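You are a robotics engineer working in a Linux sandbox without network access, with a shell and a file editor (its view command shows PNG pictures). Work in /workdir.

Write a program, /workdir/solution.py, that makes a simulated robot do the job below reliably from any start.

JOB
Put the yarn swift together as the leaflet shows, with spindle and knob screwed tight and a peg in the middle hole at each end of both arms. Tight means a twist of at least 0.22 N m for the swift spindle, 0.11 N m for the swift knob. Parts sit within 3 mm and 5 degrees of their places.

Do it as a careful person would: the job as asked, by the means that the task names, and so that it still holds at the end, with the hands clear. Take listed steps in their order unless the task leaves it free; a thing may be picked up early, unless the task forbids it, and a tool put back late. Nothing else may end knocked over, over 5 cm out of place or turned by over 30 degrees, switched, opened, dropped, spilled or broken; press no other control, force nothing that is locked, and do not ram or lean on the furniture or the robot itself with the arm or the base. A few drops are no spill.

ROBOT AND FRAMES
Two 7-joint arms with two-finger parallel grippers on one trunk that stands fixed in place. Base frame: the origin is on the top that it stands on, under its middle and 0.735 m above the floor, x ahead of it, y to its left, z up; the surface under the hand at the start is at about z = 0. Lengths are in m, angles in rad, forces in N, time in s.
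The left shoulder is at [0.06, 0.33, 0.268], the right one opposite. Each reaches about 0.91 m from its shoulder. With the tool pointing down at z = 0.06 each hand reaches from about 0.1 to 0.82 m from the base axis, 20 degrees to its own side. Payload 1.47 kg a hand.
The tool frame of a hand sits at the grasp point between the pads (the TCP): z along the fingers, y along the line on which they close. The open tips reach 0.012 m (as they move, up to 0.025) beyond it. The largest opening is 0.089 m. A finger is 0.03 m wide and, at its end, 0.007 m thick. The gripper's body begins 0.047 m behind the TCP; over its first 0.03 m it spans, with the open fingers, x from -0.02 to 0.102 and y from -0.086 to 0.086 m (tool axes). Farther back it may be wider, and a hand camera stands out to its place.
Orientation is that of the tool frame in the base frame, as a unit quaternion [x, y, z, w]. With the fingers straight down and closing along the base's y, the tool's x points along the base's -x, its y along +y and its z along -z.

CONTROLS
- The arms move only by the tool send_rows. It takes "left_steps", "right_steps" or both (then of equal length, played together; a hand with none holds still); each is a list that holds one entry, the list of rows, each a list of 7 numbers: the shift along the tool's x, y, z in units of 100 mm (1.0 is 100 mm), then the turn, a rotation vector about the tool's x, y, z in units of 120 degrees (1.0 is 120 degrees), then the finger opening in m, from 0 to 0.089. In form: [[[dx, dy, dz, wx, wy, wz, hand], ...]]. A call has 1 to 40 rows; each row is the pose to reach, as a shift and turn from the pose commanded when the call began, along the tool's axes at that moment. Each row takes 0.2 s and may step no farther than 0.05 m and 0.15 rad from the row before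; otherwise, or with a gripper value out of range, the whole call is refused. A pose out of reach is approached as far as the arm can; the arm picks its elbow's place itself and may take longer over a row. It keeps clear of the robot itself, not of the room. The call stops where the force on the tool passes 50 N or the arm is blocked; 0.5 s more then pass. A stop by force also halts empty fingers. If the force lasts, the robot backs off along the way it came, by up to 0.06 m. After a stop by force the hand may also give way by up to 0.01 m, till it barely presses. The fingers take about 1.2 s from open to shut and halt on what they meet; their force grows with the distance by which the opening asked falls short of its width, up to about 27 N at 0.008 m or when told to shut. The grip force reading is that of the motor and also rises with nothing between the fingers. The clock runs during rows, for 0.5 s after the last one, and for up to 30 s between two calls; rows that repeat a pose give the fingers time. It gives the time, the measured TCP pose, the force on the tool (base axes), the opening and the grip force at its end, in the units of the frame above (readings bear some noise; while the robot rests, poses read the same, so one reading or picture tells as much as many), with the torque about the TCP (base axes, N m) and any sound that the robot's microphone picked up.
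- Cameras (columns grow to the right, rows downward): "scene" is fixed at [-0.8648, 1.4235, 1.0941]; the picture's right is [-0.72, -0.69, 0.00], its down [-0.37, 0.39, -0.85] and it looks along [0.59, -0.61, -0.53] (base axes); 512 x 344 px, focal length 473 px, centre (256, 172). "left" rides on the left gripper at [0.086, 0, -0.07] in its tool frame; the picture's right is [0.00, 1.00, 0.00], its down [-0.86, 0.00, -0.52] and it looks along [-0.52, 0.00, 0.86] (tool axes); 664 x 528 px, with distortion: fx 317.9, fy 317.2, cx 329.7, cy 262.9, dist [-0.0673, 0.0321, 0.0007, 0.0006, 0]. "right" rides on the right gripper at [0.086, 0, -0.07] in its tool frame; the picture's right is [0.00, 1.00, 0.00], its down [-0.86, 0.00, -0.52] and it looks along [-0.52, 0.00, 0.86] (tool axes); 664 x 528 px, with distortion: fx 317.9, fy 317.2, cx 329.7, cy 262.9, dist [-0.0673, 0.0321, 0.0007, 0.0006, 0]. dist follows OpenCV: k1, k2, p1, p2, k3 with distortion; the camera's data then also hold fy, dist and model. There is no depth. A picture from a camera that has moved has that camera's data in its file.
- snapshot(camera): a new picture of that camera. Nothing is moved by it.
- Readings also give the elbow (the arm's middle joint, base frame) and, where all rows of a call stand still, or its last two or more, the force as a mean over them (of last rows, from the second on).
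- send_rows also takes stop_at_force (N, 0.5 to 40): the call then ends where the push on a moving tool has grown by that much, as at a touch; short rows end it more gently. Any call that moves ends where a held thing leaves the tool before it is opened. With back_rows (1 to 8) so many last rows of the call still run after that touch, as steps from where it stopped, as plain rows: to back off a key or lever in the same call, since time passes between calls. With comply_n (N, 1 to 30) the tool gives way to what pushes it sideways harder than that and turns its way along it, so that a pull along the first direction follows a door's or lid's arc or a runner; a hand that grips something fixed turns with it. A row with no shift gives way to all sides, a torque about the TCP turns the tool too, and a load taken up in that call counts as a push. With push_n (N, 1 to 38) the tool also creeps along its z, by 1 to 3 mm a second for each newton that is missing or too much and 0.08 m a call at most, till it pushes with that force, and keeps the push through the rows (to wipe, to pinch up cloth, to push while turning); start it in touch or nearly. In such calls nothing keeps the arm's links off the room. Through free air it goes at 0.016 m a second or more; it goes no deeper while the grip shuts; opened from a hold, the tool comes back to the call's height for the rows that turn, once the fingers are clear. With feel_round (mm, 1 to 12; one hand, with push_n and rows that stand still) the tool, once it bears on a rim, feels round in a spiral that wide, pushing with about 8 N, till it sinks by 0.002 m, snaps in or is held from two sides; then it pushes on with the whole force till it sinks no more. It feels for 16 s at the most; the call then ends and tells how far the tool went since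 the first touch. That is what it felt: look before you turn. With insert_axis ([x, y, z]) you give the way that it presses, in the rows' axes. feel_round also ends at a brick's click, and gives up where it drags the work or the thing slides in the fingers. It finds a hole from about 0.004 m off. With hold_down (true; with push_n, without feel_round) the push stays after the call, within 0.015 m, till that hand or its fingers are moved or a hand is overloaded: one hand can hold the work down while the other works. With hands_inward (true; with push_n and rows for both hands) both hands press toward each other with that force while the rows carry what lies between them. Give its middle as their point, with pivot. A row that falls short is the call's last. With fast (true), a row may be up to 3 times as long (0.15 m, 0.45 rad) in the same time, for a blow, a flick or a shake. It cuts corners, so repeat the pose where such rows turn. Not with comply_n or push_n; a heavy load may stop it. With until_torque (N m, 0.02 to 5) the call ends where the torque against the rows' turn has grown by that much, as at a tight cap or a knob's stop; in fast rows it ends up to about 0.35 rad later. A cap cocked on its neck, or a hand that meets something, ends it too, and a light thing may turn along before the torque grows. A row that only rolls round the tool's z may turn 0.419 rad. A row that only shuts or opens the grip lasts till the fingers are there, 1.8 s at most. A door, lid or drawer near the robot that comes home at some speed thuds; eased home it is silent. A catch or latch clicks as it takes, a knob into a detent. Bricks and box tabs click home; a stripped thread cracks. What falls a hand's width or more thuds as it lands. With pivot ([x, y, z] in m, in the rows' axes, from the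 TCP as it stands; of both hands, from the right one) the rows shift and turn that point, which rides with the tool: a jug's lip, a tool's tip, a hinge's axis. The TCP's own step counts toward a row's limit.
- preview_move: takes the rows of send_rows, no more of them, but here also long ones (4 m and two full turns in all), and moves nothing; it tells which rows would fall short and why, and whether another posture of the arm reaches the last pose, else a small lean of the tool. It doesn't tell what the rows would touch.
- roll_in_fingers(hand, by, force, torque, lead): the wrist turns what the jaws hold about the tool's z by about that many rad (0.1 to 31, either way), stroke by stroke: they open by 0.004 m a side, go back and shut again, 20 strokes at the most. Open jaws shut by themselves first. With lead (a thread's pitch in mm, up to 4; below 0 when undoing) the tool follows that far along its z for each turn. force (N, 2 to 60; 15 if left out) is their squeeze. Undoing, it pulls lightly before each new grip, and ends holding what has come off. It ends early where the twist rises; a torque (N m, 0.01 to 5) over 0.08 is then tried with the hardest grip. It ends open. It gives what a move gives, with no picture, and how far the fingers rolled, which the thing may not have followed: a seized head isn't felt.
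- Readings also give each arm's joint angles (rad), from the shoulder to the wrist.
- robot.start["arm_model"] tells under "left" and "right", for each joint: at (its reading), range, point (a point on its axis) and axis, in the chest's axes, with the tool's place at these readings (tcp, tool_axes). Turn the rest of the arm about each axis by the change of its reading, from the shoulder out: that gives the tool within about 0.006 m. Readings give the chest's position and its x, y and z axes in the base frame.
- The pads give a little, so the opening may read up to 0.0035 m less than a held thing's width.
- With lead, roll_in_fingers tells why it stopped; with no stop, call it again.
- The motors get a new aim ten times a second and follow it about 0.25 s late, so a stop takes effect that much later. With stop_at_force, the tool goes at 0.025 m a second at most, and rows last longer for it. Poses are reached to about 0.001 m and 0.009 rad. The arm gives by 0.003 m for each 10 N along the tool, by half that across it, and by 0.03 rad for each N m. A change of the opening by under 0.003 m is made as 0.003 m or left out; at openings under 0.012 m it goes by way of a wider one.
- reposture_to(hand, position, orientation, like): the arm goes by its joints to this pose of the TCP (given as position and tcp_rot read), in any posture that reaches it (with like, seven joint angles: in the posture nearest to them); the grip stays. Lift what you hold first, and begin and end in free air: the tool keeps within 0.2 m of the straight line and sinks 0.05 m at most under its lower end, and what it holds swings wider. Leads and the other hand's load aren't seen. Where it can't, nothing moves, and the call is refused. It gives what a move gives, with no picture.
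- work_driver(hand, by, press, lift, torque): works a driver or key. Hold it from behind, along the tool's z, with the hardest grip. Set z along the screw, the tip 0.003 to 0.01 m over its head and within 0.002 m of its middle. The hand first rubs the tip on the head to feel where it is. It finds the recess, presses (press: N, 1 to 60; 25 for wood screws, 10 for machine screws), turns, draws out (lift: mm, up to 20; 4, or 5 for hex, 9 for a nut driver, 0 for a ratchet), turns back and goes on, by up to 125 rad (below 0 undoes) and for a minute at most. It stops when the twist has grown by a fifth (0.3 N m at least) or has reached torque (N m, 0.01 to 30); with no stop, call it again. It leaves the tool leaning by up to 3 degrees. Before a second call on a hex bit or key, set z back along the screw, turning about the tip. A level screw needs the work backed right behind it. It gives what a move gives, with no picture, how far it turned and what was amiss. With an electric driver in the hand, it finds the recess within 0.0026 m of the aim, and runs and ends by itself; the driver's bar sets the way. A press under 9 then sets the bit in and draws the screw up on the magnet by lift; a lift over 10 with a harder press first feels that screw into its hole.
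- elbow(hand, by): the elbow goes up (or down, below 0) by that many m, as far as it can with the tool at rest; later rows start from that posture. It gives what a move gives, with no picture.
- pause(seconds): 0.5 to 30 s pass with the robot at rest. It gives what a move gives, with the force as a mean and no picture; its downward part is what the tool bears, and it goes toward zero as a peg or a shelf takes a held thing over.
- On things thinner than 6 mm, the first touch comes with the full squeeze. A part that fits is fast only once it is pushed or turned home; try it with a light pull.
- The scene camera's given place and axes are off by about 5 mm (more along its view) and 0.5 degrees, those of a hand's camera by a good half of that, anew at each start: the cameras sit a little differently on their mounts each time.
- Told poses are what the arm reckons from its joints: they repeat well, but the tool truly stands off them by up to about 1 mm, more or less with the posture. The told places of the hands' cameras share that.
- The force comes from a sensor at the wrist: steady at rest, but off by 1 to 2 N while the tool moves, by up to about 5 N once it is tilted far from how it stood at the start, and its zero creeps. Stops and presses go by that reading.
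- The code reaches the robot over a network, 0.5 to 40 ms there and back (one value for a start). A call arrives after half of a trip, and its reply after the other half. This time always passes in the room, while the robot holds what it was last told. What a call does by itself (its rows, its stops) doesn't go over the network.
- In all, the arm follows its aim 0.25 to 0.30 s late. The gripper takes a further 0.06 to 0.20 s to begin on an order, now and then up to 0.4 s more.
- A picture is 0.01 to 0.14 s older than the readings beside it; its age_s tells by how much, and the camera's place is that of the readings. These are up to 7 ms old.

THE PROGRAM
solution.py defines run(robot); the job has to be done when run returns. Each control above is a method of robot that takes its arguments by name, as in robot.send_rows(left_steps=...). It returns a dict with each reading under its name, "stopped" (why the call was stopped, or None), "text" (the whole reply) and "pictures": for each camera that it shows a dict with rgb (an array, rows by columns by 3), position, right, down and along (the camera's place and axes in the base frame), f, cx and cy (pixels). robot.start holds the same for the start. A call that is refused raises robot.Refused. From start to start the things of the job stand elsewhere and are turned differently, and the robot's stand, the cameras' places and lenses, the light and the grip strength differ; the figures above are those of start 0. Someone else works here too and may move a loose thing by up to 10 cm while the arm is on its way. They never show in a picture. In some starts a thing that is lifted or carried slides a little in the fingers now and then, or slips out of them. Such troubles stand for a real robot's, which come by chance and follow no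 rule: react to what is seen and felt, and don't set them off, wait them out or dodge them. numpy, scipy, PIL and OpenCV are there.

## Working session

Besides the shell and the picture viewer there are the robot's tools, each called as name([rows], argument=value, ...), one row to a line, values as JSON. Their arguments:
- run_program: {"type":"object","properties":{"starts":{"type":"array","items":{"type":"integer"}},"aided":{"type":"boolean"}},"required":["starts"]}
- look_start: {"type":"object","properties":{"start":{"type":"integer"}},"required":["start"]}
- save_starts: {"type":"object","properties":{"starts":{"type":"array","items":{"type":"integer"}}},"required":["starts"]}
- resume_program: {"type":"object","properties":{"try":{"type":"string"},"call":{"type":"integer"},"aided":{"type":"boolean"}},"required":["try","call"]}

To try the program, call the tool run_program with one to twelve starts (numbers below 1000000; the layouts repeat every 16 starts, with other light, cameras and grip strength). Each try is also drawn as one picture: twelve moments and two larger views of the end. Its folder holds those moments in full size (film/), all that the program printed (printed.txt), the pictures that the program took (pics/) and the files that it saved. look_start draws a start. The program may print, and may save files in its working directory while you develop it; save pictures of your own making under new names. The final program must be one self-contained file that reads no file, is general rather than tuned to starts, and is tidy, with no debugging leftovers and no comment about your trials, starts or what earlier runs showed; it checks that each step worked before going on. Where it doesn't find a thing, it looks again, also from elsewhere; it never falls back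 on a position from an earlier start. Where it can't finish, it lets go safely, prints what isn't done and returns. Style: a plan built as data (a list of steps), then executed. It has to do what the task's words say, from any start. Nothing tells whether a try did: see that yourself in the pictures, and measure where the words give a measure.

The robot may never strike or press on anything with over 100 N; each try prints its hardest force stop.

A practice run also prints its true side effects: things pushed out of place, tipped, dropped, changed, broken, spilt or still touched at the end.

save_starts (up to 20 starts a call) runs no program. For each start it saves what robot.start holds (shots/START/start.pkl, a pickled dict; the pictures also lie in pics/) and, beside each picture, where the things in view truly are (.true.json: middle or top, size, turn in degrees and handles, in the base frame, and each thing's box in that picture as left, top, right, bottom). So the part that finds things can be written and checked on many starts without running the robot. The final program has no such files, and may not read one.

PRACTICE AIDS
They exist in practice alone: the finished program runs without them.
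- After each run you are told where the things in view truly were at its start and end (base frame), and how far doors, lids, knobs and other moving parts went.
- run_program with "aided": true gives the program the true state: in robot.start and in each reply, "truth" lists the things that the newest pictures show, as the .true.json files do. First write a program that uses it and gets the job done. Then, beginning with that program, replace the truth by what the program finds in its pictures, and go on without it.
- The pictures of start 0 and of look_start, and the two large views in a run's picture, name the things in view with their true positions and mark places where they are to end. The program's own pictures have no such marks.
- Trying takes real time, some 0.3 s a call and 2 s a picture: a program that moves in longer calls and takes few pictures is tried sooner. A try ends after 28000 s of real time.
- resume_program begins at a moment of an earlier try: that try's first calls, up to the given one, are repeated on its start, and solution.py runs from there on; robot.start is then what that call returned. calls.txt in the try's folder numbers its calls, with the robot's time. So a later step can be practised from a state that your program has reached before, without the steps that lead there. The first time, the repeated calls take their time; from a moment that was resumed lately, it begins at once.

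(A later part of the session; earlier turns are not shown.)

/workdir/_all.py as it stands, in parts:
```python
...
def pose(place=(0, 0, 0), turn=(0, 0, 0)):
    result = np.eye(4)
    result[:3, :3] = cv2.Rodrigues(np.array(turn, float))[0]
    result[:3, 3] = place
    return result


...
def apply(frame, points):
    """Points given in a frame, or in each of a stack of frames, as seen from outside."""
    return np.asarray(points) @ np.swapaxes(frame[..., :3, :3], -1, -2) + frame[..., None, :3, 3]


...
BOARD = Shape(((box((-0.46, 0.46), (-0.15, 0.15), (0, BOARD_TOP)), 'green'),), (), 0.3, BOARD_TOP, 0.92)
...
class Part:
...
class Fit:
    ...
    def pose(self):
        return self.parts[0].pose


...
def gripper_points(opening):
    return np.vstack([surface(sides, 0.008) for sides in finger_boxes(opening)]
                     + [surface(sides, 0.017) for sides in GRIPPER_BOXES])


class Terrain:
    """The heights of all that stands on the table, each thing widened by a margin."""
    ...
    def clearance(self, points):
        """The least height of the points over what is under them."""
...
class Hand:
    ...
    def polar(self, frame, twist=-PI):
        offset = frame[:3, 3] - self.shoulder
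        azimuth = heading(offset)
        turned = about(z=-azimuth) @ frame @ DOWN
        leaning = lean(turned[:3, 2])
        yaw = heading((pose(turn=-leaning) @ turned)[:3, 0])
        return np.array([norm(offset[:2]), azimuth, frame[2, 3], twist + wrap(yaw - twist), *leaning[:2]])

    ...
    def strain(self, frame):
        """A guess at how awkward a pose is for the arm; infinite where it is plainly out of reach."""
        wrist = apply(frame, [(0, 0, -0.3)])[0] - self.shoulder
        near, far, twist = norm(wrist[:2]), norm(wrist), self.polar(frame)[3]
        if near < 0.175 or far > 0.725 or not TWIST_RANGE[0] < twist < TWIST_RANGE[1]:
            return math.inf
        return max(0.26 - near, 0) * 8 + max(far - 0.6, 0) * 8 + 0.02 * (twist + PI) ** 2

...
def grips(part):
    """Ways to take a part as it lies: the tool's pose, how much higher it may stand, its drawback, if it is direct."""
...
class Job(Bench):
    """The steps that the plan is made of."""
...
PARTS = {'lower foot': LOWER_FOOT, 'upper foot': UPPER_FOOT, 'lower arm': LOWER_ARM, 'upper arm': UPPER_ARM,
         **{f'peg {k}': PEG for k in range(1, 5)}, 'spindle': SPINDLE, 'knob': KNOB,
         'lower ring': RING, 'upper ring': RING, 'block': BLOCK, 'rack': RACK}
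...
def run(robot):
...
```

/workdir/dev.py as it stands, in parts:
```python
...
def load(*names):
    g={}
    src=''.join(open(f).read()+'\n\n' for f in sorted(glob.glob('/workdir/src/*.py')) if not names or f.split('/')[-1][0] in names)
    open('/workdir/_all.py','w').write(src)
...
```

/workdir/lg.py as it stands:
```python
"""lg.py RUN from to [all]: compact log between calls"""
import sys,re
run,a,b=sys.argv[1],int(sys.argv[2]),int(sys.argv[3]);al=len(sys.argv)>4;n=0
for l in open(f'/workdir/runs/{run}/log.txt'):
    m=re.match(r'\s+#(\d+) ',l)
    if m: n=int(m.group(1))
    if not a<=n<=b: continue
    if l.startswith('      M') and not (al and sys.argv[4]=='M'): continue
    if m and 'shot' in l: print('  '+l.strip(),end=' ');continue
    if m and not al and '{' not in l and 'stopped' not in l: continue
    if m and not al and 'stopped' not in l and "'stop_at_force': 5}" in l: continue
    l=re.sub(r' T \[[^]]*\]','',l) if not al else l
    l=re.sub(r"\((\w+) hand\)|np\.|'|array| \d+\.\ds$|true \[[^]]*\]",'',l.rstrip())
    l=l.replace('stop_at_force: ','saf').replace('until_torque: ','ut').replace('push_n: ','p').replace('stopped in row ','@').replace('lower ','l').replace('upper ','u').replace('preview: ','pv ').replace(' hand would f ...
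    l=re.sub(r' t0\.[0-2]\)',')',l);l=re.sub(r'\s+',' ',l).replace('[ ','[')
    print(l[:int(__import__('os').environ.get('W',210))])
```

```bash
cd /workdir && python sh.py 017_start8 51 52 53 55 && python lg.py 017_start8 318 331 all | cut -c1-150; ls runs/017_start8/film runs/017_start8/pics | head -20
```

```text
  #318 shot 51 left  #319 688s send l n1 [340.3 -160.6 106.4] w19.1 F [0.7 -0.7 -0.6] T [0.1 0.11 -0.01]
 close_on (peg 1, sh0.90, (340.0 -160.5 27.1 y1.9), err [-1. -0.5 -0.1] y-90 t0, grip, (-0.2 -0.0 79.3 y-61.7 t180.0))
 #320 689s send l n6 [340.1 -160.5 126.8] w19.1 F [0.6 -0.6 -0.7] T [0.09 0.09 -0.01]
 #322 694s send l n19 [334. 243.5 207.9] w19.1 F [0.2 -0.1 -0.7] T [0. 0.04 -0.01]
  #323 shot 52 left  sight_load (sh0.73, grip, (-0.2 0.2 78.9 y-61.7 t179.6), err [1. 0.7 1.7] y-88 t0)
 sight_swift (sh0.72, [(lfoot, 0.87, (345.4 98.9 11.6 y94.0)), (ufoot, 0.34, (345.4 98.9 11.6 y-178.4)), (larm, 0.92, (345.2 98.9 66.0 y94.2)), (uarm,
 #324 697s send l n5 [334.2 243.3 183.2] w19.1 F [0.3 -0.6 -0.2] T [0.09 0.06 -0.01]
 #325 699s send l n10 {saf3} [334.9 243.3 173.8] w19.1 F [0.4 -0.3 -0.2] T [0.11 0.06 -0.01]
 #326 700s send l n2 {saf5} [334.4 243.6 170.5] w19.1 F [0.5 -0.4 -0.4] T [0.12 0.09 -0.01]
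 feel_in (True, goal, (334.9 243.2 162.8 y-57.5 t179.7), off, ([-0.5, 0.4, 7.7]))
 #327 705s send l n22 {saf8} [334.6 244.4 153.6] w19.1 F [0.6 1. 1.4] T [0.13 0.07 0. ] @22 : TOUCH
 #328 706s send l n2 [334.2 243.8 154.3] w19.1 F [0. 2.5 1.4] T [0.14 0.03 -0.01]
 #329 708s send l n1 [334. 243.9 154.3] w32.8 F [0.3 -0.8 -0.7] T [0.11 0.05 -0.01]
 #330 709s send l n5 [334.2 243.1 203.5] w32.8 F [0.3 -0.6 -0.2] T [0.09 0.06 -0.01]
  #331 shot 53 left  ! sight_swift the swift is not seen where it stood
 !! the swift is not seen where it stood
=== STEP 10r1 call 331
=== put peg 1
 choose_grasp (peg 1, left, [0.288, -0.305, 0.175, -3.884, 0.0, 0.0], 0.038, True_)
runs/017_start8/film:
00_0s.png
01_39s.png
02_66s.png
03_139s.png
04_174s.png
05_251s.png
06_315s.png
07_448s.png
08_557s.png
09_771s.png
10_905s.png
11_1048s.png

runs/017_start8/pics:
000_left.json
000_left.png
000_right.json
000_right.png
000_scene.json
```

View /workdir/pics/a.png

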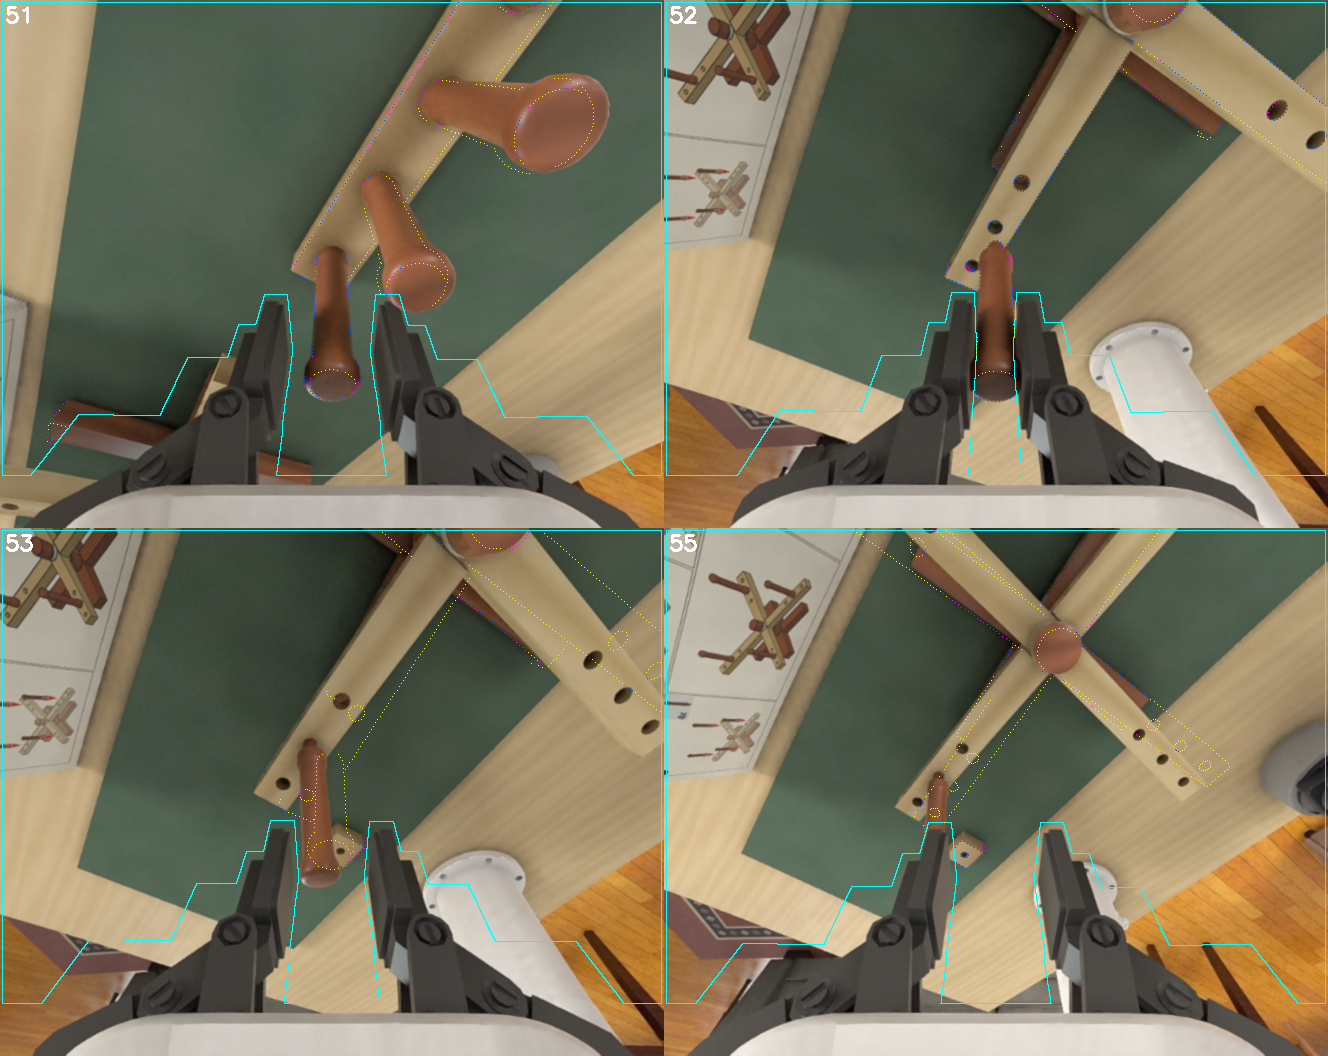

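```bash
cd /workdir && W=170 python lg.py 017_start0 47 75 | grep -v "search\|calib" | tail -14; echo ------9; W=170 python lg.py 017_start9 44 75 | grep "ring\|spindle\|pv"; echo ------3;  W=170 python lg.py 017_start3 100 165 | grep -v "sight_\|p7, ut0.15} .*]$" | head -40
```

```text
  #72 shot 21 left  sight_swift (sh0.99, [(lfoot, 0.99, (289.2 199.8 9.1 y89.9)), (ufoot, 0.99, (289.2 199.8 9.1 y-0.2))], err [-0.8 -0.2 0.1] y-90 t0)
=== STEP 2 call 72
=== put spindle
 ! choose_grasp no hand has a free way to the spindle
 !! no hand has a free way to the spindle
=== STEP 2r1 call 72
=== put spindle
 ! choose_grasp no hand has a free way to the spindle
 !! no hand has a free way to the spindle
=== STEP 2r2 call 72
=== put spindle
 ! choose_grasp no hand has a free way to the spindle
 !! no hand has a free way to the spindle
=== STEP 15 call 72
------9
 search (spindle, (q1.00, (223.8 257.9 26.0 y-150.5 t90.0), err [0.9 -0.2 -0. ] y82 t90))
 search (lring, (q0.94, (112.0 440.6 -0.0 y-1.0), err [-75. -111.4 -8. ] y65 t39))
 search (uring, (q0.74, (187.5 546.3 -1.7 y1.6 t30.8), err [-1.5 -5.4 -10.3] y65 t39))
=== put spindle
 ! choose_grasp no hand has a free way to the spindle
 !! no hand has a free way to the spindle
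=== put spindle
 ! choose_grasp no hand has a free way to the spindle
 !! no hand has a free way to the spindle
=== put spindle
 ! choose_grasp no hand has a free way to the spindle
 !! no hand has a free way to the spindle
------3
 #134 350s send l n40 {p7, ut0.15} [339.3 -52.3 64.1] w33.6 F [0.3 -0.4 1.2] @25 : TORQUE
 #135 357s send l n40 {p20, ut0.4} [340. -55.4 55.9] w34.0 F [-0.4 0.8 1.3] @21 : TORQUE
=== STEP 4 call 138
=== put lring
 pv right row 19, 20 (row 19: the arm would meet the other arm; short by 0.023 m and 0.035 rad; no clear posture reaches the last pose from here; it do
 pv right row 19, 20 (row 19: the arm would meet the other arm; short by 0.017 m and 0.035 rad; no clear posture reaches the last pose from here; it do
 pv right row 19, 20 (row 19: the arm would meet the other arm; short by 0.024 m and 0.035 rad; no clear posture reaches the last pose from here; it do
 pv right row 19, 20 (row 19: the arm would meet the other arm; short by 0.024 m and 0.035 rad; no clear posture reaches the last pose from here; it do
 pv right row 19, 20 (row 19: the arm would meet the other arm; short by 0.018 m and 0.017 rad; no clear posture reaches the last pose from here; it do
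 pv right row 19, 20 (row 19: the arm would meet the other arm; short by 0.013 m and 0.017 rad; no clear posture reaches the last pose from here; it do
 pv right row 19, 20 (row 19: the arm would meet the other arm; short by 0.013 m and 0.017 rad; no clear posture reaches the last pose from here; it do
 pv right row 19, 20 (row 19: the arm would meet the other arm; short by 0.014 m and 0.017 rad; no clear posture reaches the last pose from here; it do
 pv right row 19, 20 (row 19: the arm would meet the other arm; short by 0.014 m and 0.0 rad; no clear posture reaches the last pose from here; it does
 pv right row 21, 22 (row 21: the arm would meet the other arm; short by 0.013 m and 0.035 rad; no clear posture reaches the last pose from here; it do
 pv right row 19, 20 (row 19: the arm would meet the other arm; short by 0.013 m and 0.0 rad; no clear posture reaches the last pose from here; it does
 pv right row 21, 22 (row 21: the arm would meet the other arm; short by 0.014 m and 0.035 rad; no clear posture reaches the last pose from here; it do
 pv right row 19, 20 (row 19: the arm would meet the other arm; short by 0.013 m and 0.0 rad; no clear posture reaches the last pose from here; it does
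 pv right row 22, 23 (row 22: the arm would meet the other arm; short by 0.014 m and 0.052 rad; no clear posture reaches the last pose from here; it do
 pv right row 19, 20 (row 19: the arm would meet the other arm; short by 0.013 m and 0.0 rad; no clear posture reaches the last pose from here; it does
 pv right row 23, 24 (row 23: the arm would meet the other arm; short by 0.014 m and 0.052 rad; no clear posture reaches the last pose from here; it do
 pv right row 19, 20 (row 19: the arm would meet the other arm; short by 0.026 m and 0.035 rad; no clear posture reaches the last pose from here; it do
 pv right row 19, 20 (row 19: the arm would meet the other arm; short by 0.019 m and 0.035 rad; no clear posture reaches the last pose from here; it do
 pv right row 19, 20 (row 19: the arm would meet the other arm; short by 0.023 m and 0.035 rad; no clear posture reaches the last pose from here; it do
 pv right row 19, 20 (row 19: the arm would meet the other arm; short by 0.025 m and 0.035 rad; no clear posture reaches the last pose from here; it do
 pv right row 19, 20 (row 19: the arm would meet the other arm; short by 0.024 m and 0.035 rad; no clear posture reaches the last pose from here; it do
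 pv right row 19, 20 (row 19: the arm would meet the other arm; short by 0.026 m and 0.035 rad; no clear posture reaches the last pose from here; it do
 pv right row 19, 20 (row 19: the arm would meet the other arm; short by 0.012 m and 0.017 rad; no clear posture reaches the last pose from here; it do
 pv right row 19, 20 (row 19: the arm would meet the other arm; short by 0.024 m and 0.035 rad; no clear posture reaches the last pose from here; it do
 pv right row 19, 20 (row 19: the arm would meet the other arm; short by 0.005 m and 0.017 rad; no clear posture reaches the last pose from here; it do
 pv right row 19, 20 (row 19: the arm would meet the other arm; short by 0.009 m and 0.0 rad; no clear posture reaches the last pose from here; it does
 pv right row 19, 20 (row 19: the arm would meet the other arm; short by 0.018 m and 0.017 rad; no clear posture reaches the last pose from here; it do
 ! choose_grasp no hand has a free way to the lring
 !! no hand has a free way to the lring
=== STEP 4r1 call 167
=== put lring
 pv right row 19, 20 (row 19: the arm would meet the other arm; short by 0.023 m and 0.035 rad; no clear posture reaches the last pose from here; it do
 pv right row 19, 20 (row 19: the arm would meet the other arm; short by 0.017 m and 0.035 rad; no clear posture reaches the last pose from here; it do
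 pv right row 19, 20 (row 19: the arm would meet the other arm; short by 0.024 m and 0.035 rad; no clear posture reaches the last pose from here; it do
 pv right row 19, 20 (row 19: the arm would meet the other arm; short by 0.024 m and 0.035 rad; no clear posture reaches the last pose from here; it do
 pv right row 19, 20 (row 19: the arm would meet the other arm; short by 0.018 m and 0.017 rad; no clear posture reaches the last pose from here; it do
```

```bash
cd /workdir && W=190 python lg.py 017_start0 0 48 | grep "search" | cut -c1-150 | tail -12; echo ------12; W=170 python lg.py 017_start12 70 330 | grep -v "pv \|p7, ut0.15} .*]$\|sight_swift (sh0.[89]" | awk '/STEP 5 /{p=1} /STEP 7 /{p=0} !p' | head -90; grep -h "preview" runs/017_start1[25]/log.txt | sed -e 's/[0-9.]\+/N/g' | cut -c1-110 | sed -e 's/row N\(, N\)*/rows/' | sort | uniq -c
```

```text
 search (ufoot, (q1.00, (280.3 614.7 7.6 y73.7 t1.4), err [0.5 0.8 -0.4] y-106 t1))
 search (larm, (q0.98, (394.4 492.8 9.0 y95.7), err [0.4 0.8 0. ] y-84 t0))
 search (uarm, (q0.98, (404.7 -44.8 9.1 y90.0), err [-0.3 0.2 0.1] y-90 t180))
 search (peg 1, (q0.91, (290.3 -203.2 27.0 y-0.2), err [0.3 0.8 -0.2] y-90 t0))
 search (peg 2, (q0.95, (289.8 -155.5 27.0 y0.4), err [-0.2 0.5 -0.3] y-90 t0))
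 search (peg 3, (q0.97, (289.9 -59.4 27.0 y-2.5), err [-0.1 0.6 -0.3] y-90 t0))
 search (peg 4, (q0.93, (289.7 -107.3 27.0 y1.4), err [-0.3 0.7 -0.3] y-90 t0))
 search (spindle, (q0.99, (221.2 310.4 26.0 y-24.7 t90.0), err [-1. 0.7 -0. ] y-87 t90))
 search (knob, (q0.98, (232.0 -85.5 9.0 y1.3), err [-0. 0.5 -0. ] y-77 t0))
 search (lring, (q0.91, (94.5 522.7 -0.0 y-0.9), err [0.5 1.7 -0. ] y94 t0))
 search (uring, (q0.91, (38.0 540.1 0.0 y-0.1), err [0. 2.1 0. ] y-152 t0))
 search (block, (q0.99, (200.6 450.9 9.0 y-0.3), ))
------12
  #72 shot 21 left  sight_swift (sh1.00, [(lfoot, 0.99, (338.6 -150.8 9.7 y90.0)), (ufoot, 1.00, (338.6 -150.8 9.7 y-179.8))], err [-1.4 -0.8 0.7] y-90 t0)
=== STEP 2 call 72
=== put spindle
 choose_grasp (spindle, left, [0.263, -0.503, 0.04, -4.08, 0.21, 0.154], 0.052, True_)
  #76 shot 22 left  locate (spindle, q1.00, (288.5 217.9 26.2 y-171.6 t90.0), err [-0.7 -1.1 0.2] y8 t90)
 choose_grasp (spindle, left, [0.264, -0.505, 0.04, -4.062, 0.207, 0.157], 0.052, True_)
  #80 shot 23 left  close_on (spindle, sh0.98, (288.5 217.7 26.4 y-173.3 t90.0), err [-0.9 -1.4 0.3] y8 t90, grip, (-11.1 -0.1 16.8 y3.6 t105.0))
  #86 shot 24 left  sight_load (sh0.67, grip, (-11.0 0.1 17.0 y3.5 t105.5), err [-0.7 0.4 1.4] y95 t1)
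 #88 190s send l n9 {saf3} [336.6 -138.1 62.1] w33.3 F [-0.8 -0.5 0.9] @7 : TOUCH
 #91 195s send l n10 {saf3} [336.5 -139. 63.7] w33.3 F [-0.5 -0.1 0.4] @7 : TOUCH
 #94 199s send l n10 {saf3} [335.7 -136.4 62.3] w33.3 F [-0.5 -0.5 0.6] @8 : TOUCH
 #97 203s send l n10 {saf3} [337.4 -137.1 62.8] w33.3 F [-1. 0.2 -0.7] @8 : TOUCH
 #100 208s send l n10 {saf3} [335.6 -137.5 62.3] w33.3 F [-0.5 -0.5 0.3] @9 : TOUCH
 #103 212s send l n10 {saf3} [338.5 -138.8 63.9] w33.3 F [-0.6 0. 0.3] @7 : TOUCH
 #106 216s send l n9 {saf3} [335.2 -135.6 63.4] w33.3 F [0.2 0. -0.3] @7 : TOUCH
 #109 220s send l n9 {saf3} [335.5 -139.8 63.7] w33.3 F [-0.5 0. 0.2] @6 : TOUCH
 #112 225s send l n10 {saf3} [337.5 -135.2 63.8] w33.3 F [-0.5 0.1 0.2] @7 : TOUCH
 feel_in (False, goal, (335.9 -137.4 46.6 y-72.1 t105.5), off, ([1.7, 2.3, 19.9]))
  #115 shot 25 left  sight_load (sh0.65, grip, (-10.7 -0.0 17.0 y3.5 t105.5), err [-0.1 -0.4 1.8] y95 t1)
 #117 231s send l n10 {saf3} [336.5 -137.1 62.4] w33.3 F [-0.6 -0.1 -0.5] @7 : TOUCH
 #120 236s send l n10 {saf3} [336.8 -137.9 62.9] w33.3 F [-0.5 0.3 -0.8] @7 : TOUCH
 #123 240s send l n10 {saf3} [335.8 -136.4 62.2] w33.3 F [-0.6 -0.4 0.3] @8 : TOUCH
 #126 244s send l n9 {saf3} [337.6 -137.2 63.3] w33.3 F [-1.1 -0.1 0.3] @7 : TOUCH
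 #129 249s send l n9 {saf3} [335.4 -137.4 62.2] w33.3 F [-0.6 -0.5 0.5] @7 : TOUCH
 #132 253s send l n9 {saf3} [338.4 -138.7 63.7] w33.3 F [-0.6 -0.1 0.4] @7 : TOUCH
 #135 257s send l n10 {saf3} [335. -136.4 62.2] w33.3 F [-1.7 1.8 3.4] @8 : TOUCH
 #138 262s send l n9 {saf3} [335.8 -139.7 63.7] w33.3 F [-0.5 0. 0.5] @7 : TOUCH
 #141 266s send l n10 {saf3} [337.6 -135.3 63.6] w33.3 F [-0.4 -0.1 0.3] @7 : TOUCH
 feel_in (False, goal, (335.9 -137.4 46.6 y-72.0 t105.4), off, ([1.1, 2.6, 20.1]))
 !! the spindle does not go into its place
 #145 276s send l n15 {saf3} [267.7 -31.8 39.5] w33.3 F [-0.7 -0.1 0.3] @13 : TOUCH
  #148 shot 26 left  locate (spindle, q0.99, (265.2 -17.1 26.1 y-172.4 t90.0), err [-1.2 -1.1 0.1] y8 t90)
 set_down 
=== STEP 2r1 call 148
=== put spindle
 choose_grasp (spindle, left, [0.418, -1.051, 0.04, -3.525, 0.097, 0.241], 0.052, True_)
  #152 shot 27 left  locate (spindle, q0.99, (265.2 -17.3 26.1 y-172.3 t90.0), err [-1.2 -1.3 0.1] y8 t90)
 choose_grasp (spindle, left, [0.418, -1.052, 0.04, -3.522, 0.096, 0.241], 0.052, True_)
  #156 shot 28 left  close_on (spindle, sh1.00, (265.5 -16.9 26.1 y-177.2 t90.1), err [0.1 -0.9 0.1] y8 t90, grip, (-12.1 -0.1 17.2 y3.3 t104.9))
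  #161 shot 29 left  sight_load (sh0.67, grip, (-11.7 0.1 17.2 y3.2 t105.1), err [-1. -0.1 1.1] y95 t1)
 #163 298s send l n10 {saf3} [335. -136.6 62.7] w33.3 F [-0.7 -0.1 -0.6] @8 : TOUCH
 #166 302s send l n9 {saf3} [335.7 -138.1 64.3] w33.3 F [-0.6 -0.2 0. ] @7 : TOUCH
 #169 307s send l n9 {saf3} [334.5 -134.9 59.5] w33.3 F [-1.5 0. 1.2]
 #170 308s send l n5 {saf5} [334.1 -134.5 53.8] w33.3 F [-1.1 -0.2 0.5] @5 : TOUCH
 feel_in (True, goal, (335.3 -136.4 47.3 y-72.2 t105.0), off, ([-1.2, 1.9, 6.5]))
=== STEP 3 call 174
=== screw spindle
 #212 429s send l n39 {p7, ut0.15} [336. -148.8 64.9] w33.5 F [-0.4 -0.4 0.1] @38 : TORQUE
 #213 439s send l n40 {p20, ut0.4} [337.5 -149.6 55.3] w33.3 F [-0.9 0. 1. ] @31 : TORQUE
=== STEP 4 call 216
=== put lring
 choose_grasp (lring, right, [0.514, 1.362, 0.031, -4.526, 0.0, 0.0], 0.048, False)
  #228 shot 33 right  locate (lring, q0.94, (172.8 173.4 0.0 y-1.5), err [-0.2 0.4 0. ] y-111 t0)
 choose_grasp (lring, right, [0.516, 1.35, 0.026, -4.492, 0.0, 0.0], 0.048, True_)
  #232 shot 34 right  ! close_on the lring is not between the fingers
 !! the lring is not between the fingers
=== STEP 4r1 call 232
=== put lring
 choose_grasp (lring, right, [0.516, 1.35, 0.026, -4.492, 0.0, 0.0], 0.048, True_)
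  #235 shot 35 right  search (lring, None)
  #241 shot 36 left   #243 shot 37 left  search (lring, (q0.92, (142.5 126.6 0.0 y-0.8), err [-1.5 -0.4 0. ] y-111 t0))
 locate (lring, q0.92, (142.5 126.6 0.0 y-0.8), err [-1.5 -0.4 0. ] y-111 t0)
 choose_grasp (lring, right, [0.464, 1.392, 0.026, -3.225, 0.0, 0.0], 0.048, True_)
  #249 shot 38 right  locate (lring, q0.99, (144.0 127.5 0.0 y-2.8), err [0. 0.5 0. ] y-111 t0)
 choose_grasp (lring, right, [0.465, 1.389, 0.026, -3.222, 0.0, 0.0], 0.048, True_)
  #253 shot 39 right  close_on (lring, sh0.92, (144.3 127.5 0.3 y-2.7), err [0.3 0.5 0.3] y-111 t0, grip, (0.3 0.0 26.5 y78.0 t179.7))
  #258 shot 40 right  sight_load (sh0.98, grip, (0.1 -0.0 26.3 y78.0 t179.3), err [0.5 -0.2 0.6] y-107 t1)
 #260 528s send r n9 {saf3} [339.1 -150.3 120.6] w29.6 F [-0.1 -0.3 0.2]
 #261 530s send r n22 {saf5} [338.8 -150.2 115.9] w29.6 F [0.2 -0.3 -0.1] @5 : TOUCH
 #264 533s send r n20 {saf5} [338.8 -150.7 116.2] w29.6 F [0. -0.6 -0.1] @4 : TOUCH
 #267 537s send r n21 {saf5} [338.5 -149.7 116. ] w29.6 F [0.5 -0.2 0.1] @4 : TOUCH
 #270 544s send r n21 {saf5} [338.2 -150.6 81.6] w29.6 F [0. -0.4 0.3] @21 : TOUCH
 feel_in (True, goal, (338.3 -150.1 82.0 y79.0 t179.4), off, ([-0.1, -0.5, -0.4]))
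=== STEP 7 call 322
=== put uring
 ! choose_grasp no hand has a free way to the uring
 !! no hand has a free way to the uring
=== STEP 7r1 call 349
=== put uring
 ! choose_grasp no hand has a free way to the uring
 !! no hand has a free way to the uring
=== STEP 7r2 call 376
=== put uring
 ! choose_grasp no hand has a free way to the uring
 !! no hand has a free way to the uring
=== STEP 15 call 403
      1       preview: left hand would fall short: rows (row N: joint N, N at its end (N is at the shoulder); s
      3       preview: left hand would fall short: rows (row N: the arm would meet the robot's body; shor
     10       preview: left hand would fall short: rows (row N: the arm would meet the robot's body; short by N
      7       preview: left hand would fall short: rows (row N: the arm would meet the robot's body; short by N m 
     24       preview: left hand would fall short: rows (row N: the arm would meet the robot's body; short by N m and
     12       preview: right hand would fall short: rows (row N: the arm would me
      2       preview: right hand would fall short: rows (row N: the arm would meet the other arm; 
     45       preview: right hand would fall short: rows (row N: the arm would meet the other arm; sho
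      6       preview: right hand would fall short: rows (row N: the arm would meet the other arm; short 
     12       preview: right hand would fall short: rows (row N: the arm would meet the other arm; short by 
     11       preview: right hand would fall short: rows (row N: the arm would meet the other arm; short by N m an
      5       preview: right hand would fall short: rows (row N: the arm would meet the other arm; short by N m and N
```

```bash
cd /workdir && cat > st.py <<'EOF'
from dev import *
import _all
def job_at(run,k):
    st=pickle.load(open(f'/workdir/runs/{run}/state_{k}.pkl','rb'));n=int(run.split('start')[1])%16
    class R:
        start=pickle.load(open(f'/workdir/shots/{n}/start.pkl','rb'))
    J=Job(R,[Part(n,s) for n,s in PARTS.items()]);J.scene.board=Part('board',BOARD,st['board'])
    for n,(T,m,*_) in st['parts'].items(): J.parts[n].pose,J.parts[n].mounted=T,m
    for h,d in zip(J.hands,st['hands']): h.__dict__.update(d);h.load=h.load and J.parts[h.load];h.tcp=h.aim;h.twist=h.polar(h.aim)[3]
    return J
EOF
python - <<'EOF'
from st import *
for run in('017_start0','017_start9'):
    J=job_at(run,2);p=J.parts['spindle'];T=Terrain(J.scene,0.003,p);print(p.pose[:3,2],p.pose[:3,3])
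    for tcp,sp,dr,di in grips(p):
        print([ '%.4f'%T.clearance(apply(tcp,gripper_points(o))) for o in(0.052,0.043,0.034)],[(h.strain(tcp),h.polar(tcp)) for h in J.hands])
EOF
python sh.py 017_start8 42 46 48 49
```

```text
[-0.4283 -0.9036 -0.    ] [0.2212 0.3104 0.026 ]
['0.0050', '0.0038', '0.0029'] [(inf, array([ 0.1581, -0.2156,  0.0395, -4.9394,  0.2533, -0.0585])), (inf, array([ 0.6449,  1.329 ,  0.0395, -0.2008, -0.0519, -0.2548]))]
['0.0068', '0.0056', '0.0047'] [(inf, array([ 0.1586, -0.2038,  0.0399, -4.9512,  0.1166, -0.0284])), (inf, array([ 0.6468,  1.3284,  0.0399, -0.2002, -0.0239, -0.1176]))]
[-0.4918  0.8707 -0.    ] [0.2238 0.2579 0.026 ]
['-0.4143', '-0.4143', '-0.4143'] [(inf, array([ 0.1666, -0.3575,  0.0395, -0.6991, -0.1673, -0.199 ])), (np.float64(0.6675849139067288), array([ 0.6216,  1.317 ,  0.0395, -2.3736, -0.1806,  0.187 ]))]
['-0.3968', '-0.3968', '-0.3968'] [(inf, array([ 0.1681, -0.3649,  0.0399, -0.6917, -0.0765, -0.0924])), (np.float64(0.41376547155568283), array([ 0.6202,  1.3149,  0.0399, -2.3715, -0.0835,  0.0861]))]
```

View /workdir/pics/a.png

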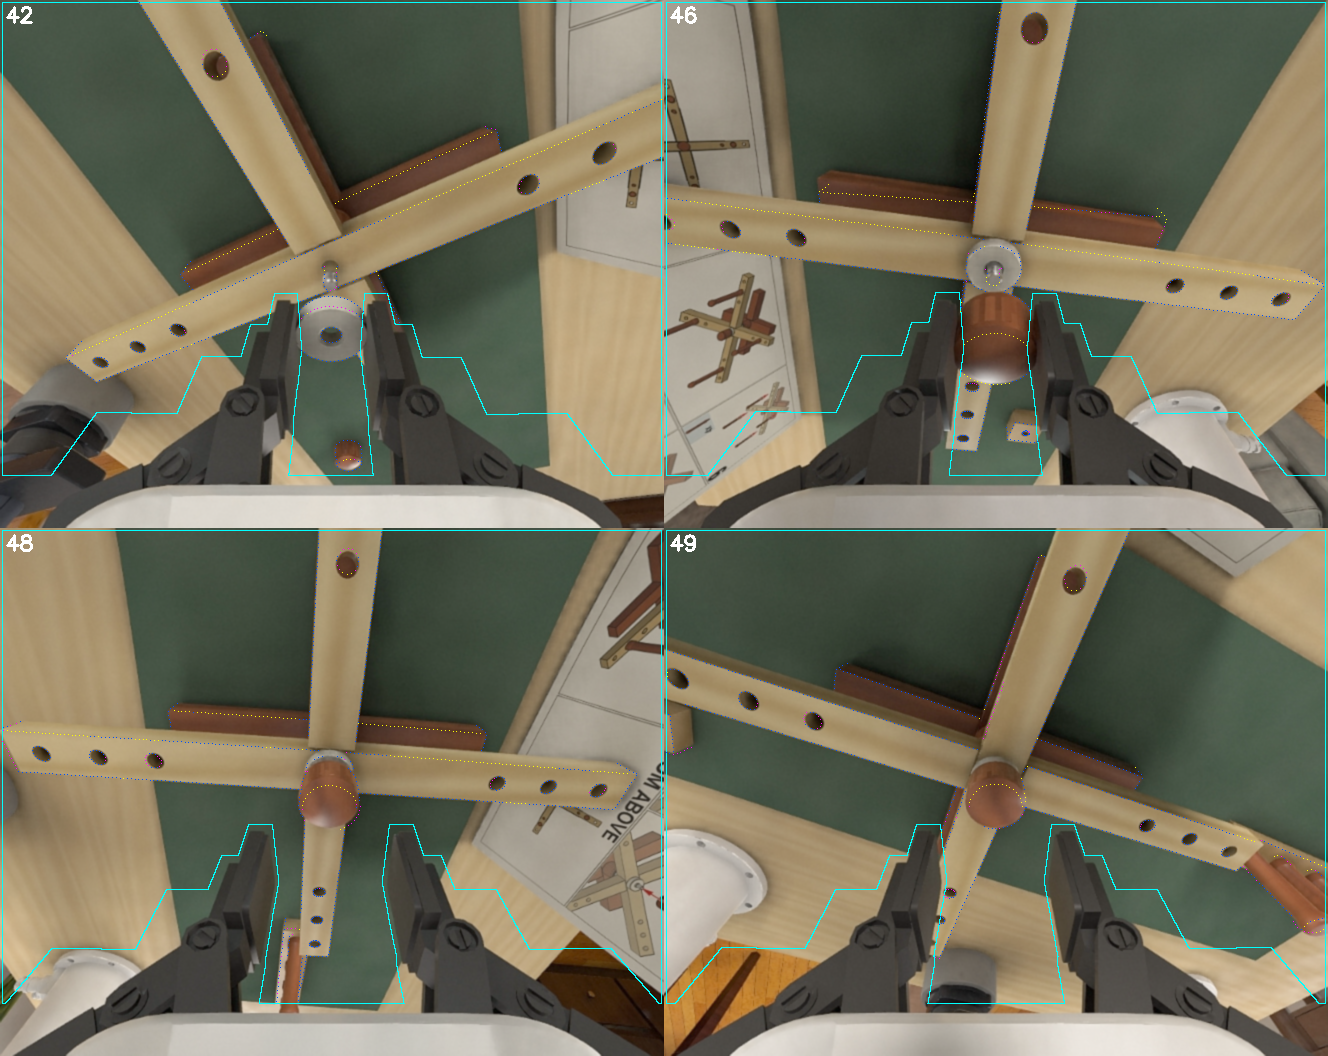

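```bash
cd /workdir && wc -l src/*.py && cat src/a_geom.py
```

```text
  205 src/a_geom.py
  258 src/b_see.py
  183 src/c_find.py
  197 src/d_hand.py
  273 src/e_work.py
  211 src/f_job.py
 1327 total
"""Put the yarn swift together.

The hand cameras find the parts and measure them by fitting their known outlines to the pictures.
Grasps and paths are checked against a height map of what was seen, and every fit is made by feel.
PLAN, at the end of the file, lists the steps; run() carries them out.  Units: m, rad, N, N m.
"""
import functools
import itertools
import math
from dataclasses import dataclass, replace

import cv2
import numpy as np
from scipy.spatial.transform import Rotation

PI = math.pi
inv = np.linalg.inv
norm = np.linalg.norm


class Setback(Exception):
    """Something did not go as meant; the message tells what was seen or felt."""


# ---------------------------------------------------------------- poses (4 x 4 matrices)

def pose(place=(0, 0, 0), turn=(0, 0, 0)):
    result = np.eye(4)
    result[:3, :3] = cv2.Rodrigues(np.array(turn, float))[0]
    result[:3, 3] = place
    return result


def shift(x=0.0, y=0.0, z=0.0):
    return pose((x, y, z))


def about(x=0.0, y=0.0, z=0.0):
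    return pose(turn=(x, y, z))


def apply(frame, points):
    """Points given in a frame, or in each of a stack of frames, as seen from outside."""
    return np.asarray(points) @ np.swapaxes(frame[..., :3, :3], -1, -2) + frame[..., None, :3, 3]


def placed(frame, place):
    return shift(*(place - frame[:3, 3])) @ frame


def turn_of(frame):
    return Rotation.from_matrix(frame[:3, :3]).as_rotvec()


def apart(a, b):
    """Distance and angle between two poses."""
    return norm(a[:3, 3] - b[:3, 3]), norm(turn_of(inv(a) @ b))


def wrap(angle, period=2 * PI):
    return (angle + period / 2) % period - period / 2


def heading(vector):
    return math.atan2(vector[1], vector[0])


def lean(axis):
    """The shortest turn that takes the vertical to this axis."""
    pivot = np.array([-axis[1], axis[0], 0.0])
    size = norm(pivot)
    return pivot / size * math.atan2(size, axis[2]) if size > 1e-9 else np.array([PI * (axis[2] < 0), 0, 0])


def tilt(frame):
    return norm(lean(frame[:3, 2]))


def levelled(frame, share=1.0):
    """The frame with that share of its tilt taken out."""
    return placed(pose(turn=-share * lean(frame[:3, 2])) @ frame, frame[:3, 3])


DOWN = about(y=PI)


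def tool(yaw, pitch=0.0):
    """The tool pointing down; a negative pitch leans the wrist toward the camera's side."""
    return about(z=yaw) @ about(y=pitch) @ DOWN


def between(start, end, share):
    return shift(*share * (end - start)[:3, 3]) @ start @ about(*share * turn_of(inv(start) @ end))


def line(start, end, step, turn_step=0.13):
    """Poses along the straight way from one pose to another."""
    distance, angle = apart(start, end)
    count = max(1, math.ceil(distance / step), math.ceil(angle / turn_step))
    return [between(start, end, k / count) for k in range(1, count + 1)]


# ---------------------------------------------------------------- the parts

# A paint is two colour directions; going into a thing, the colour grows along one of them.
PAINTS = {
    'red': ((1.0, -1.2, 0.0), (1.0, -1.2, 0.0)),
    'pale': ((0.4, 0.9, -0.6), (0.4, 0.9, -0.6)),
    'white': ((0.0, 0.1, 0.9), (-0.8, 0.0, 0.8)),
    'steel': ((0.0, 0.2, 0.6), (-0.8, 0.0, 0.6)),
    'green': ((-0.9, 0.4, 0.0), (-0.9, 0.4, 0.0)),
    'bore': ((-0.4, -0.4, -0.2), (-0.4, -0.4, -0.2)),
    'crease': ((0.4, 0.3, 0.1), (-0.4, -0.3, -0.1)),
}


def box(xs, ys, zs):
    return np.array(list(itertools.product(xs, ys, zs)), float)


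def surface(sides, spacing):
    """Points all over the faces of a box."""
    points = box(*(np.linspace(*side, math.ceil(abs(side[1] - side[0]) / spacing) + 1) for side in sides))
    return points[((points == points.min(0)) | (points == points.max(0))).any(1)]


def circle(radius, z, x=0.0, count=36):
    angles = np.arange(count) * 2 * PI / count
    return np.column_stack([x + radius * np.cos(angles), radius * np.sin(angles), np.full(count, z)])


def lathe(*profile):
    return np.vstack([circle(radius, z) for radius, z in profile])


@dataclass(frozen=True, eq=False)
class Shape:
    """A part, upright as in the finished swift, with its origin in the middle of the face it sits on."""
    solids: tuple           # convex pieces: (corners, paint)
    bores: tuple = ()       # holes seen from above: (x, z, radius), the middle one first
    width: float = 0.0      # between the fingers
    height: float = 0.0     # of the piece that is gripped
    length: float = 0.0     # of a bar, along x; 0 for a round part
    notch_up: bool = False

    @property
    def corners(self):
        return np.vstack([corners for corners, _ in self.solids])


def bar(length, width, height, paint, notch_up, bore, peg_holes=()):
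    sides, gap = (-width / 2, width / 2), width / 2 + 0.0004
    whole, notched = ((0, height / 2), (height / 2, height))[::1 if notch_up else -1]
    solids = [box((end * gap, end * length / 2), sides, notched) for end in (-1, 1)]
    solids.append(box((-length / 2, length / 2), sides, whole))
    bores = [(0.0, height / 2 if notch_up else height, bore)]
    bores += [(end * x, height, 0.005) for end in (-1, 1) for x in peg_holes]
    return Shape(tuple((solid, paint) for solid in solids), tuple(bores), width, height, length, notch_up)


PEG_HOLES = (0.11, 0.145, 0.18)
LOWER_FOOT = bar(0.24, 0.032, 0.022, 'red', True, 0.0035)
UPPER_FOOT = bar(0.24, 0.032, 0.022, 'red', False, 0.0043)
LOWER_ARM = bar(0.4, 0.028, 0.018, 'pale', True, 0.0043, PEG_HOLES)
UPPER_ARM = bar(0.4, 0.028, 0.018, 'pale', False, 0.0043, PEG_HOLES)
RING = Shape(((lathe((0.0144, 0), (0.015, 0.0006), (0.015, 0.0074), (0.0144, 0.008)), 'white'),),
             ((0.0, 0.007, 0.0043),), 0.03, 0.008)
KNOB = Shape(((lathe((0.014, 0), (0.016, 0.002), (0.016, 0.022), (0.014, 0.024)), 'red'),), (), 0.032, 0.024)
SPINDLE = Shape(((lathe((0.0157, 0), (0.017, 0.0013), (0.017, 0.0231), (0.0157, 0.0244)), 'red'),
                 (lathe((0.0022, -0.0165), (0.0032, -0.0155), (0.0032, 0)), 'steel'),
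                 (lathe((0.0034, 0.0244), (0.0034, 0.068), (0.0024, 0.069)), 'steel')), (), 0.034, 0.0244)
PEG = Shape(((lathe((0.0088, 0), (0.0073, 0.078)), 'red'),
             (lathe((0.0073, 0.076), (0.01, 0.079), (0.01, 0.082), (0.0082, 0.0855)), 'red'),
             (lathe((0.0038, -0.016), (0.0047, -0.015), (0.0047, 0)), 'red')), (), 0.016, 0.085)
BOARD_TOP, RACK_TOP, LEAFLET_TOP = 0.009, 0.027, 0.275
BOARD = Shape(((box((-0.46, 0.46), (-0.15, 0.15), (0, BOARD_TOP)), 'green'),), (), 0.3, BOARD_TOP, 0.92)
RACK = Shape(((box((-0.09, 0.09), (-0.016, 0.016), (0, 0.018)), 'pale'),), (), 0.032, 0.018, 0.18)
BLOCK = Shape(((box((-0.018, 0.018), (-0.018, 0.018), (0, 0.018)), 'pale'),), ((0.0, 0.018, 0.0045),),
              0.036, 0.018, 0.036)


@dataclass(eq=False)
class Part:
    name: str
    shape: Shape
    pose: np.ndarray = None     # None while it is not known
    mounted: bool = False
    astray: bool = False        # whether pose is only where it was lost

    @property
    def middle(self):
        return apply(self.pose, [(0, 0, self.shape.height / 2)])[0]

    def at(self, frame):
        return replace(self, pose=frame)

    def skin(self):
        """Points all over the box round the part."""
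        corners = self.shape.corners
        return apply(self.pose, surface(np.column_stack([corners.min(0), corners.max(0)]), 0.012))

    def gap(self, points, axes=3):
        """How far the nearest of the points lies from the box round the part; with 2 axes, as seen from above."""
        local, corners = apply(inv(self.pose), points), self.shape.corners
        return norm((local - local.clip(corners.min(0), corners.max(0)))[:, :axes], axis=1).min()
```

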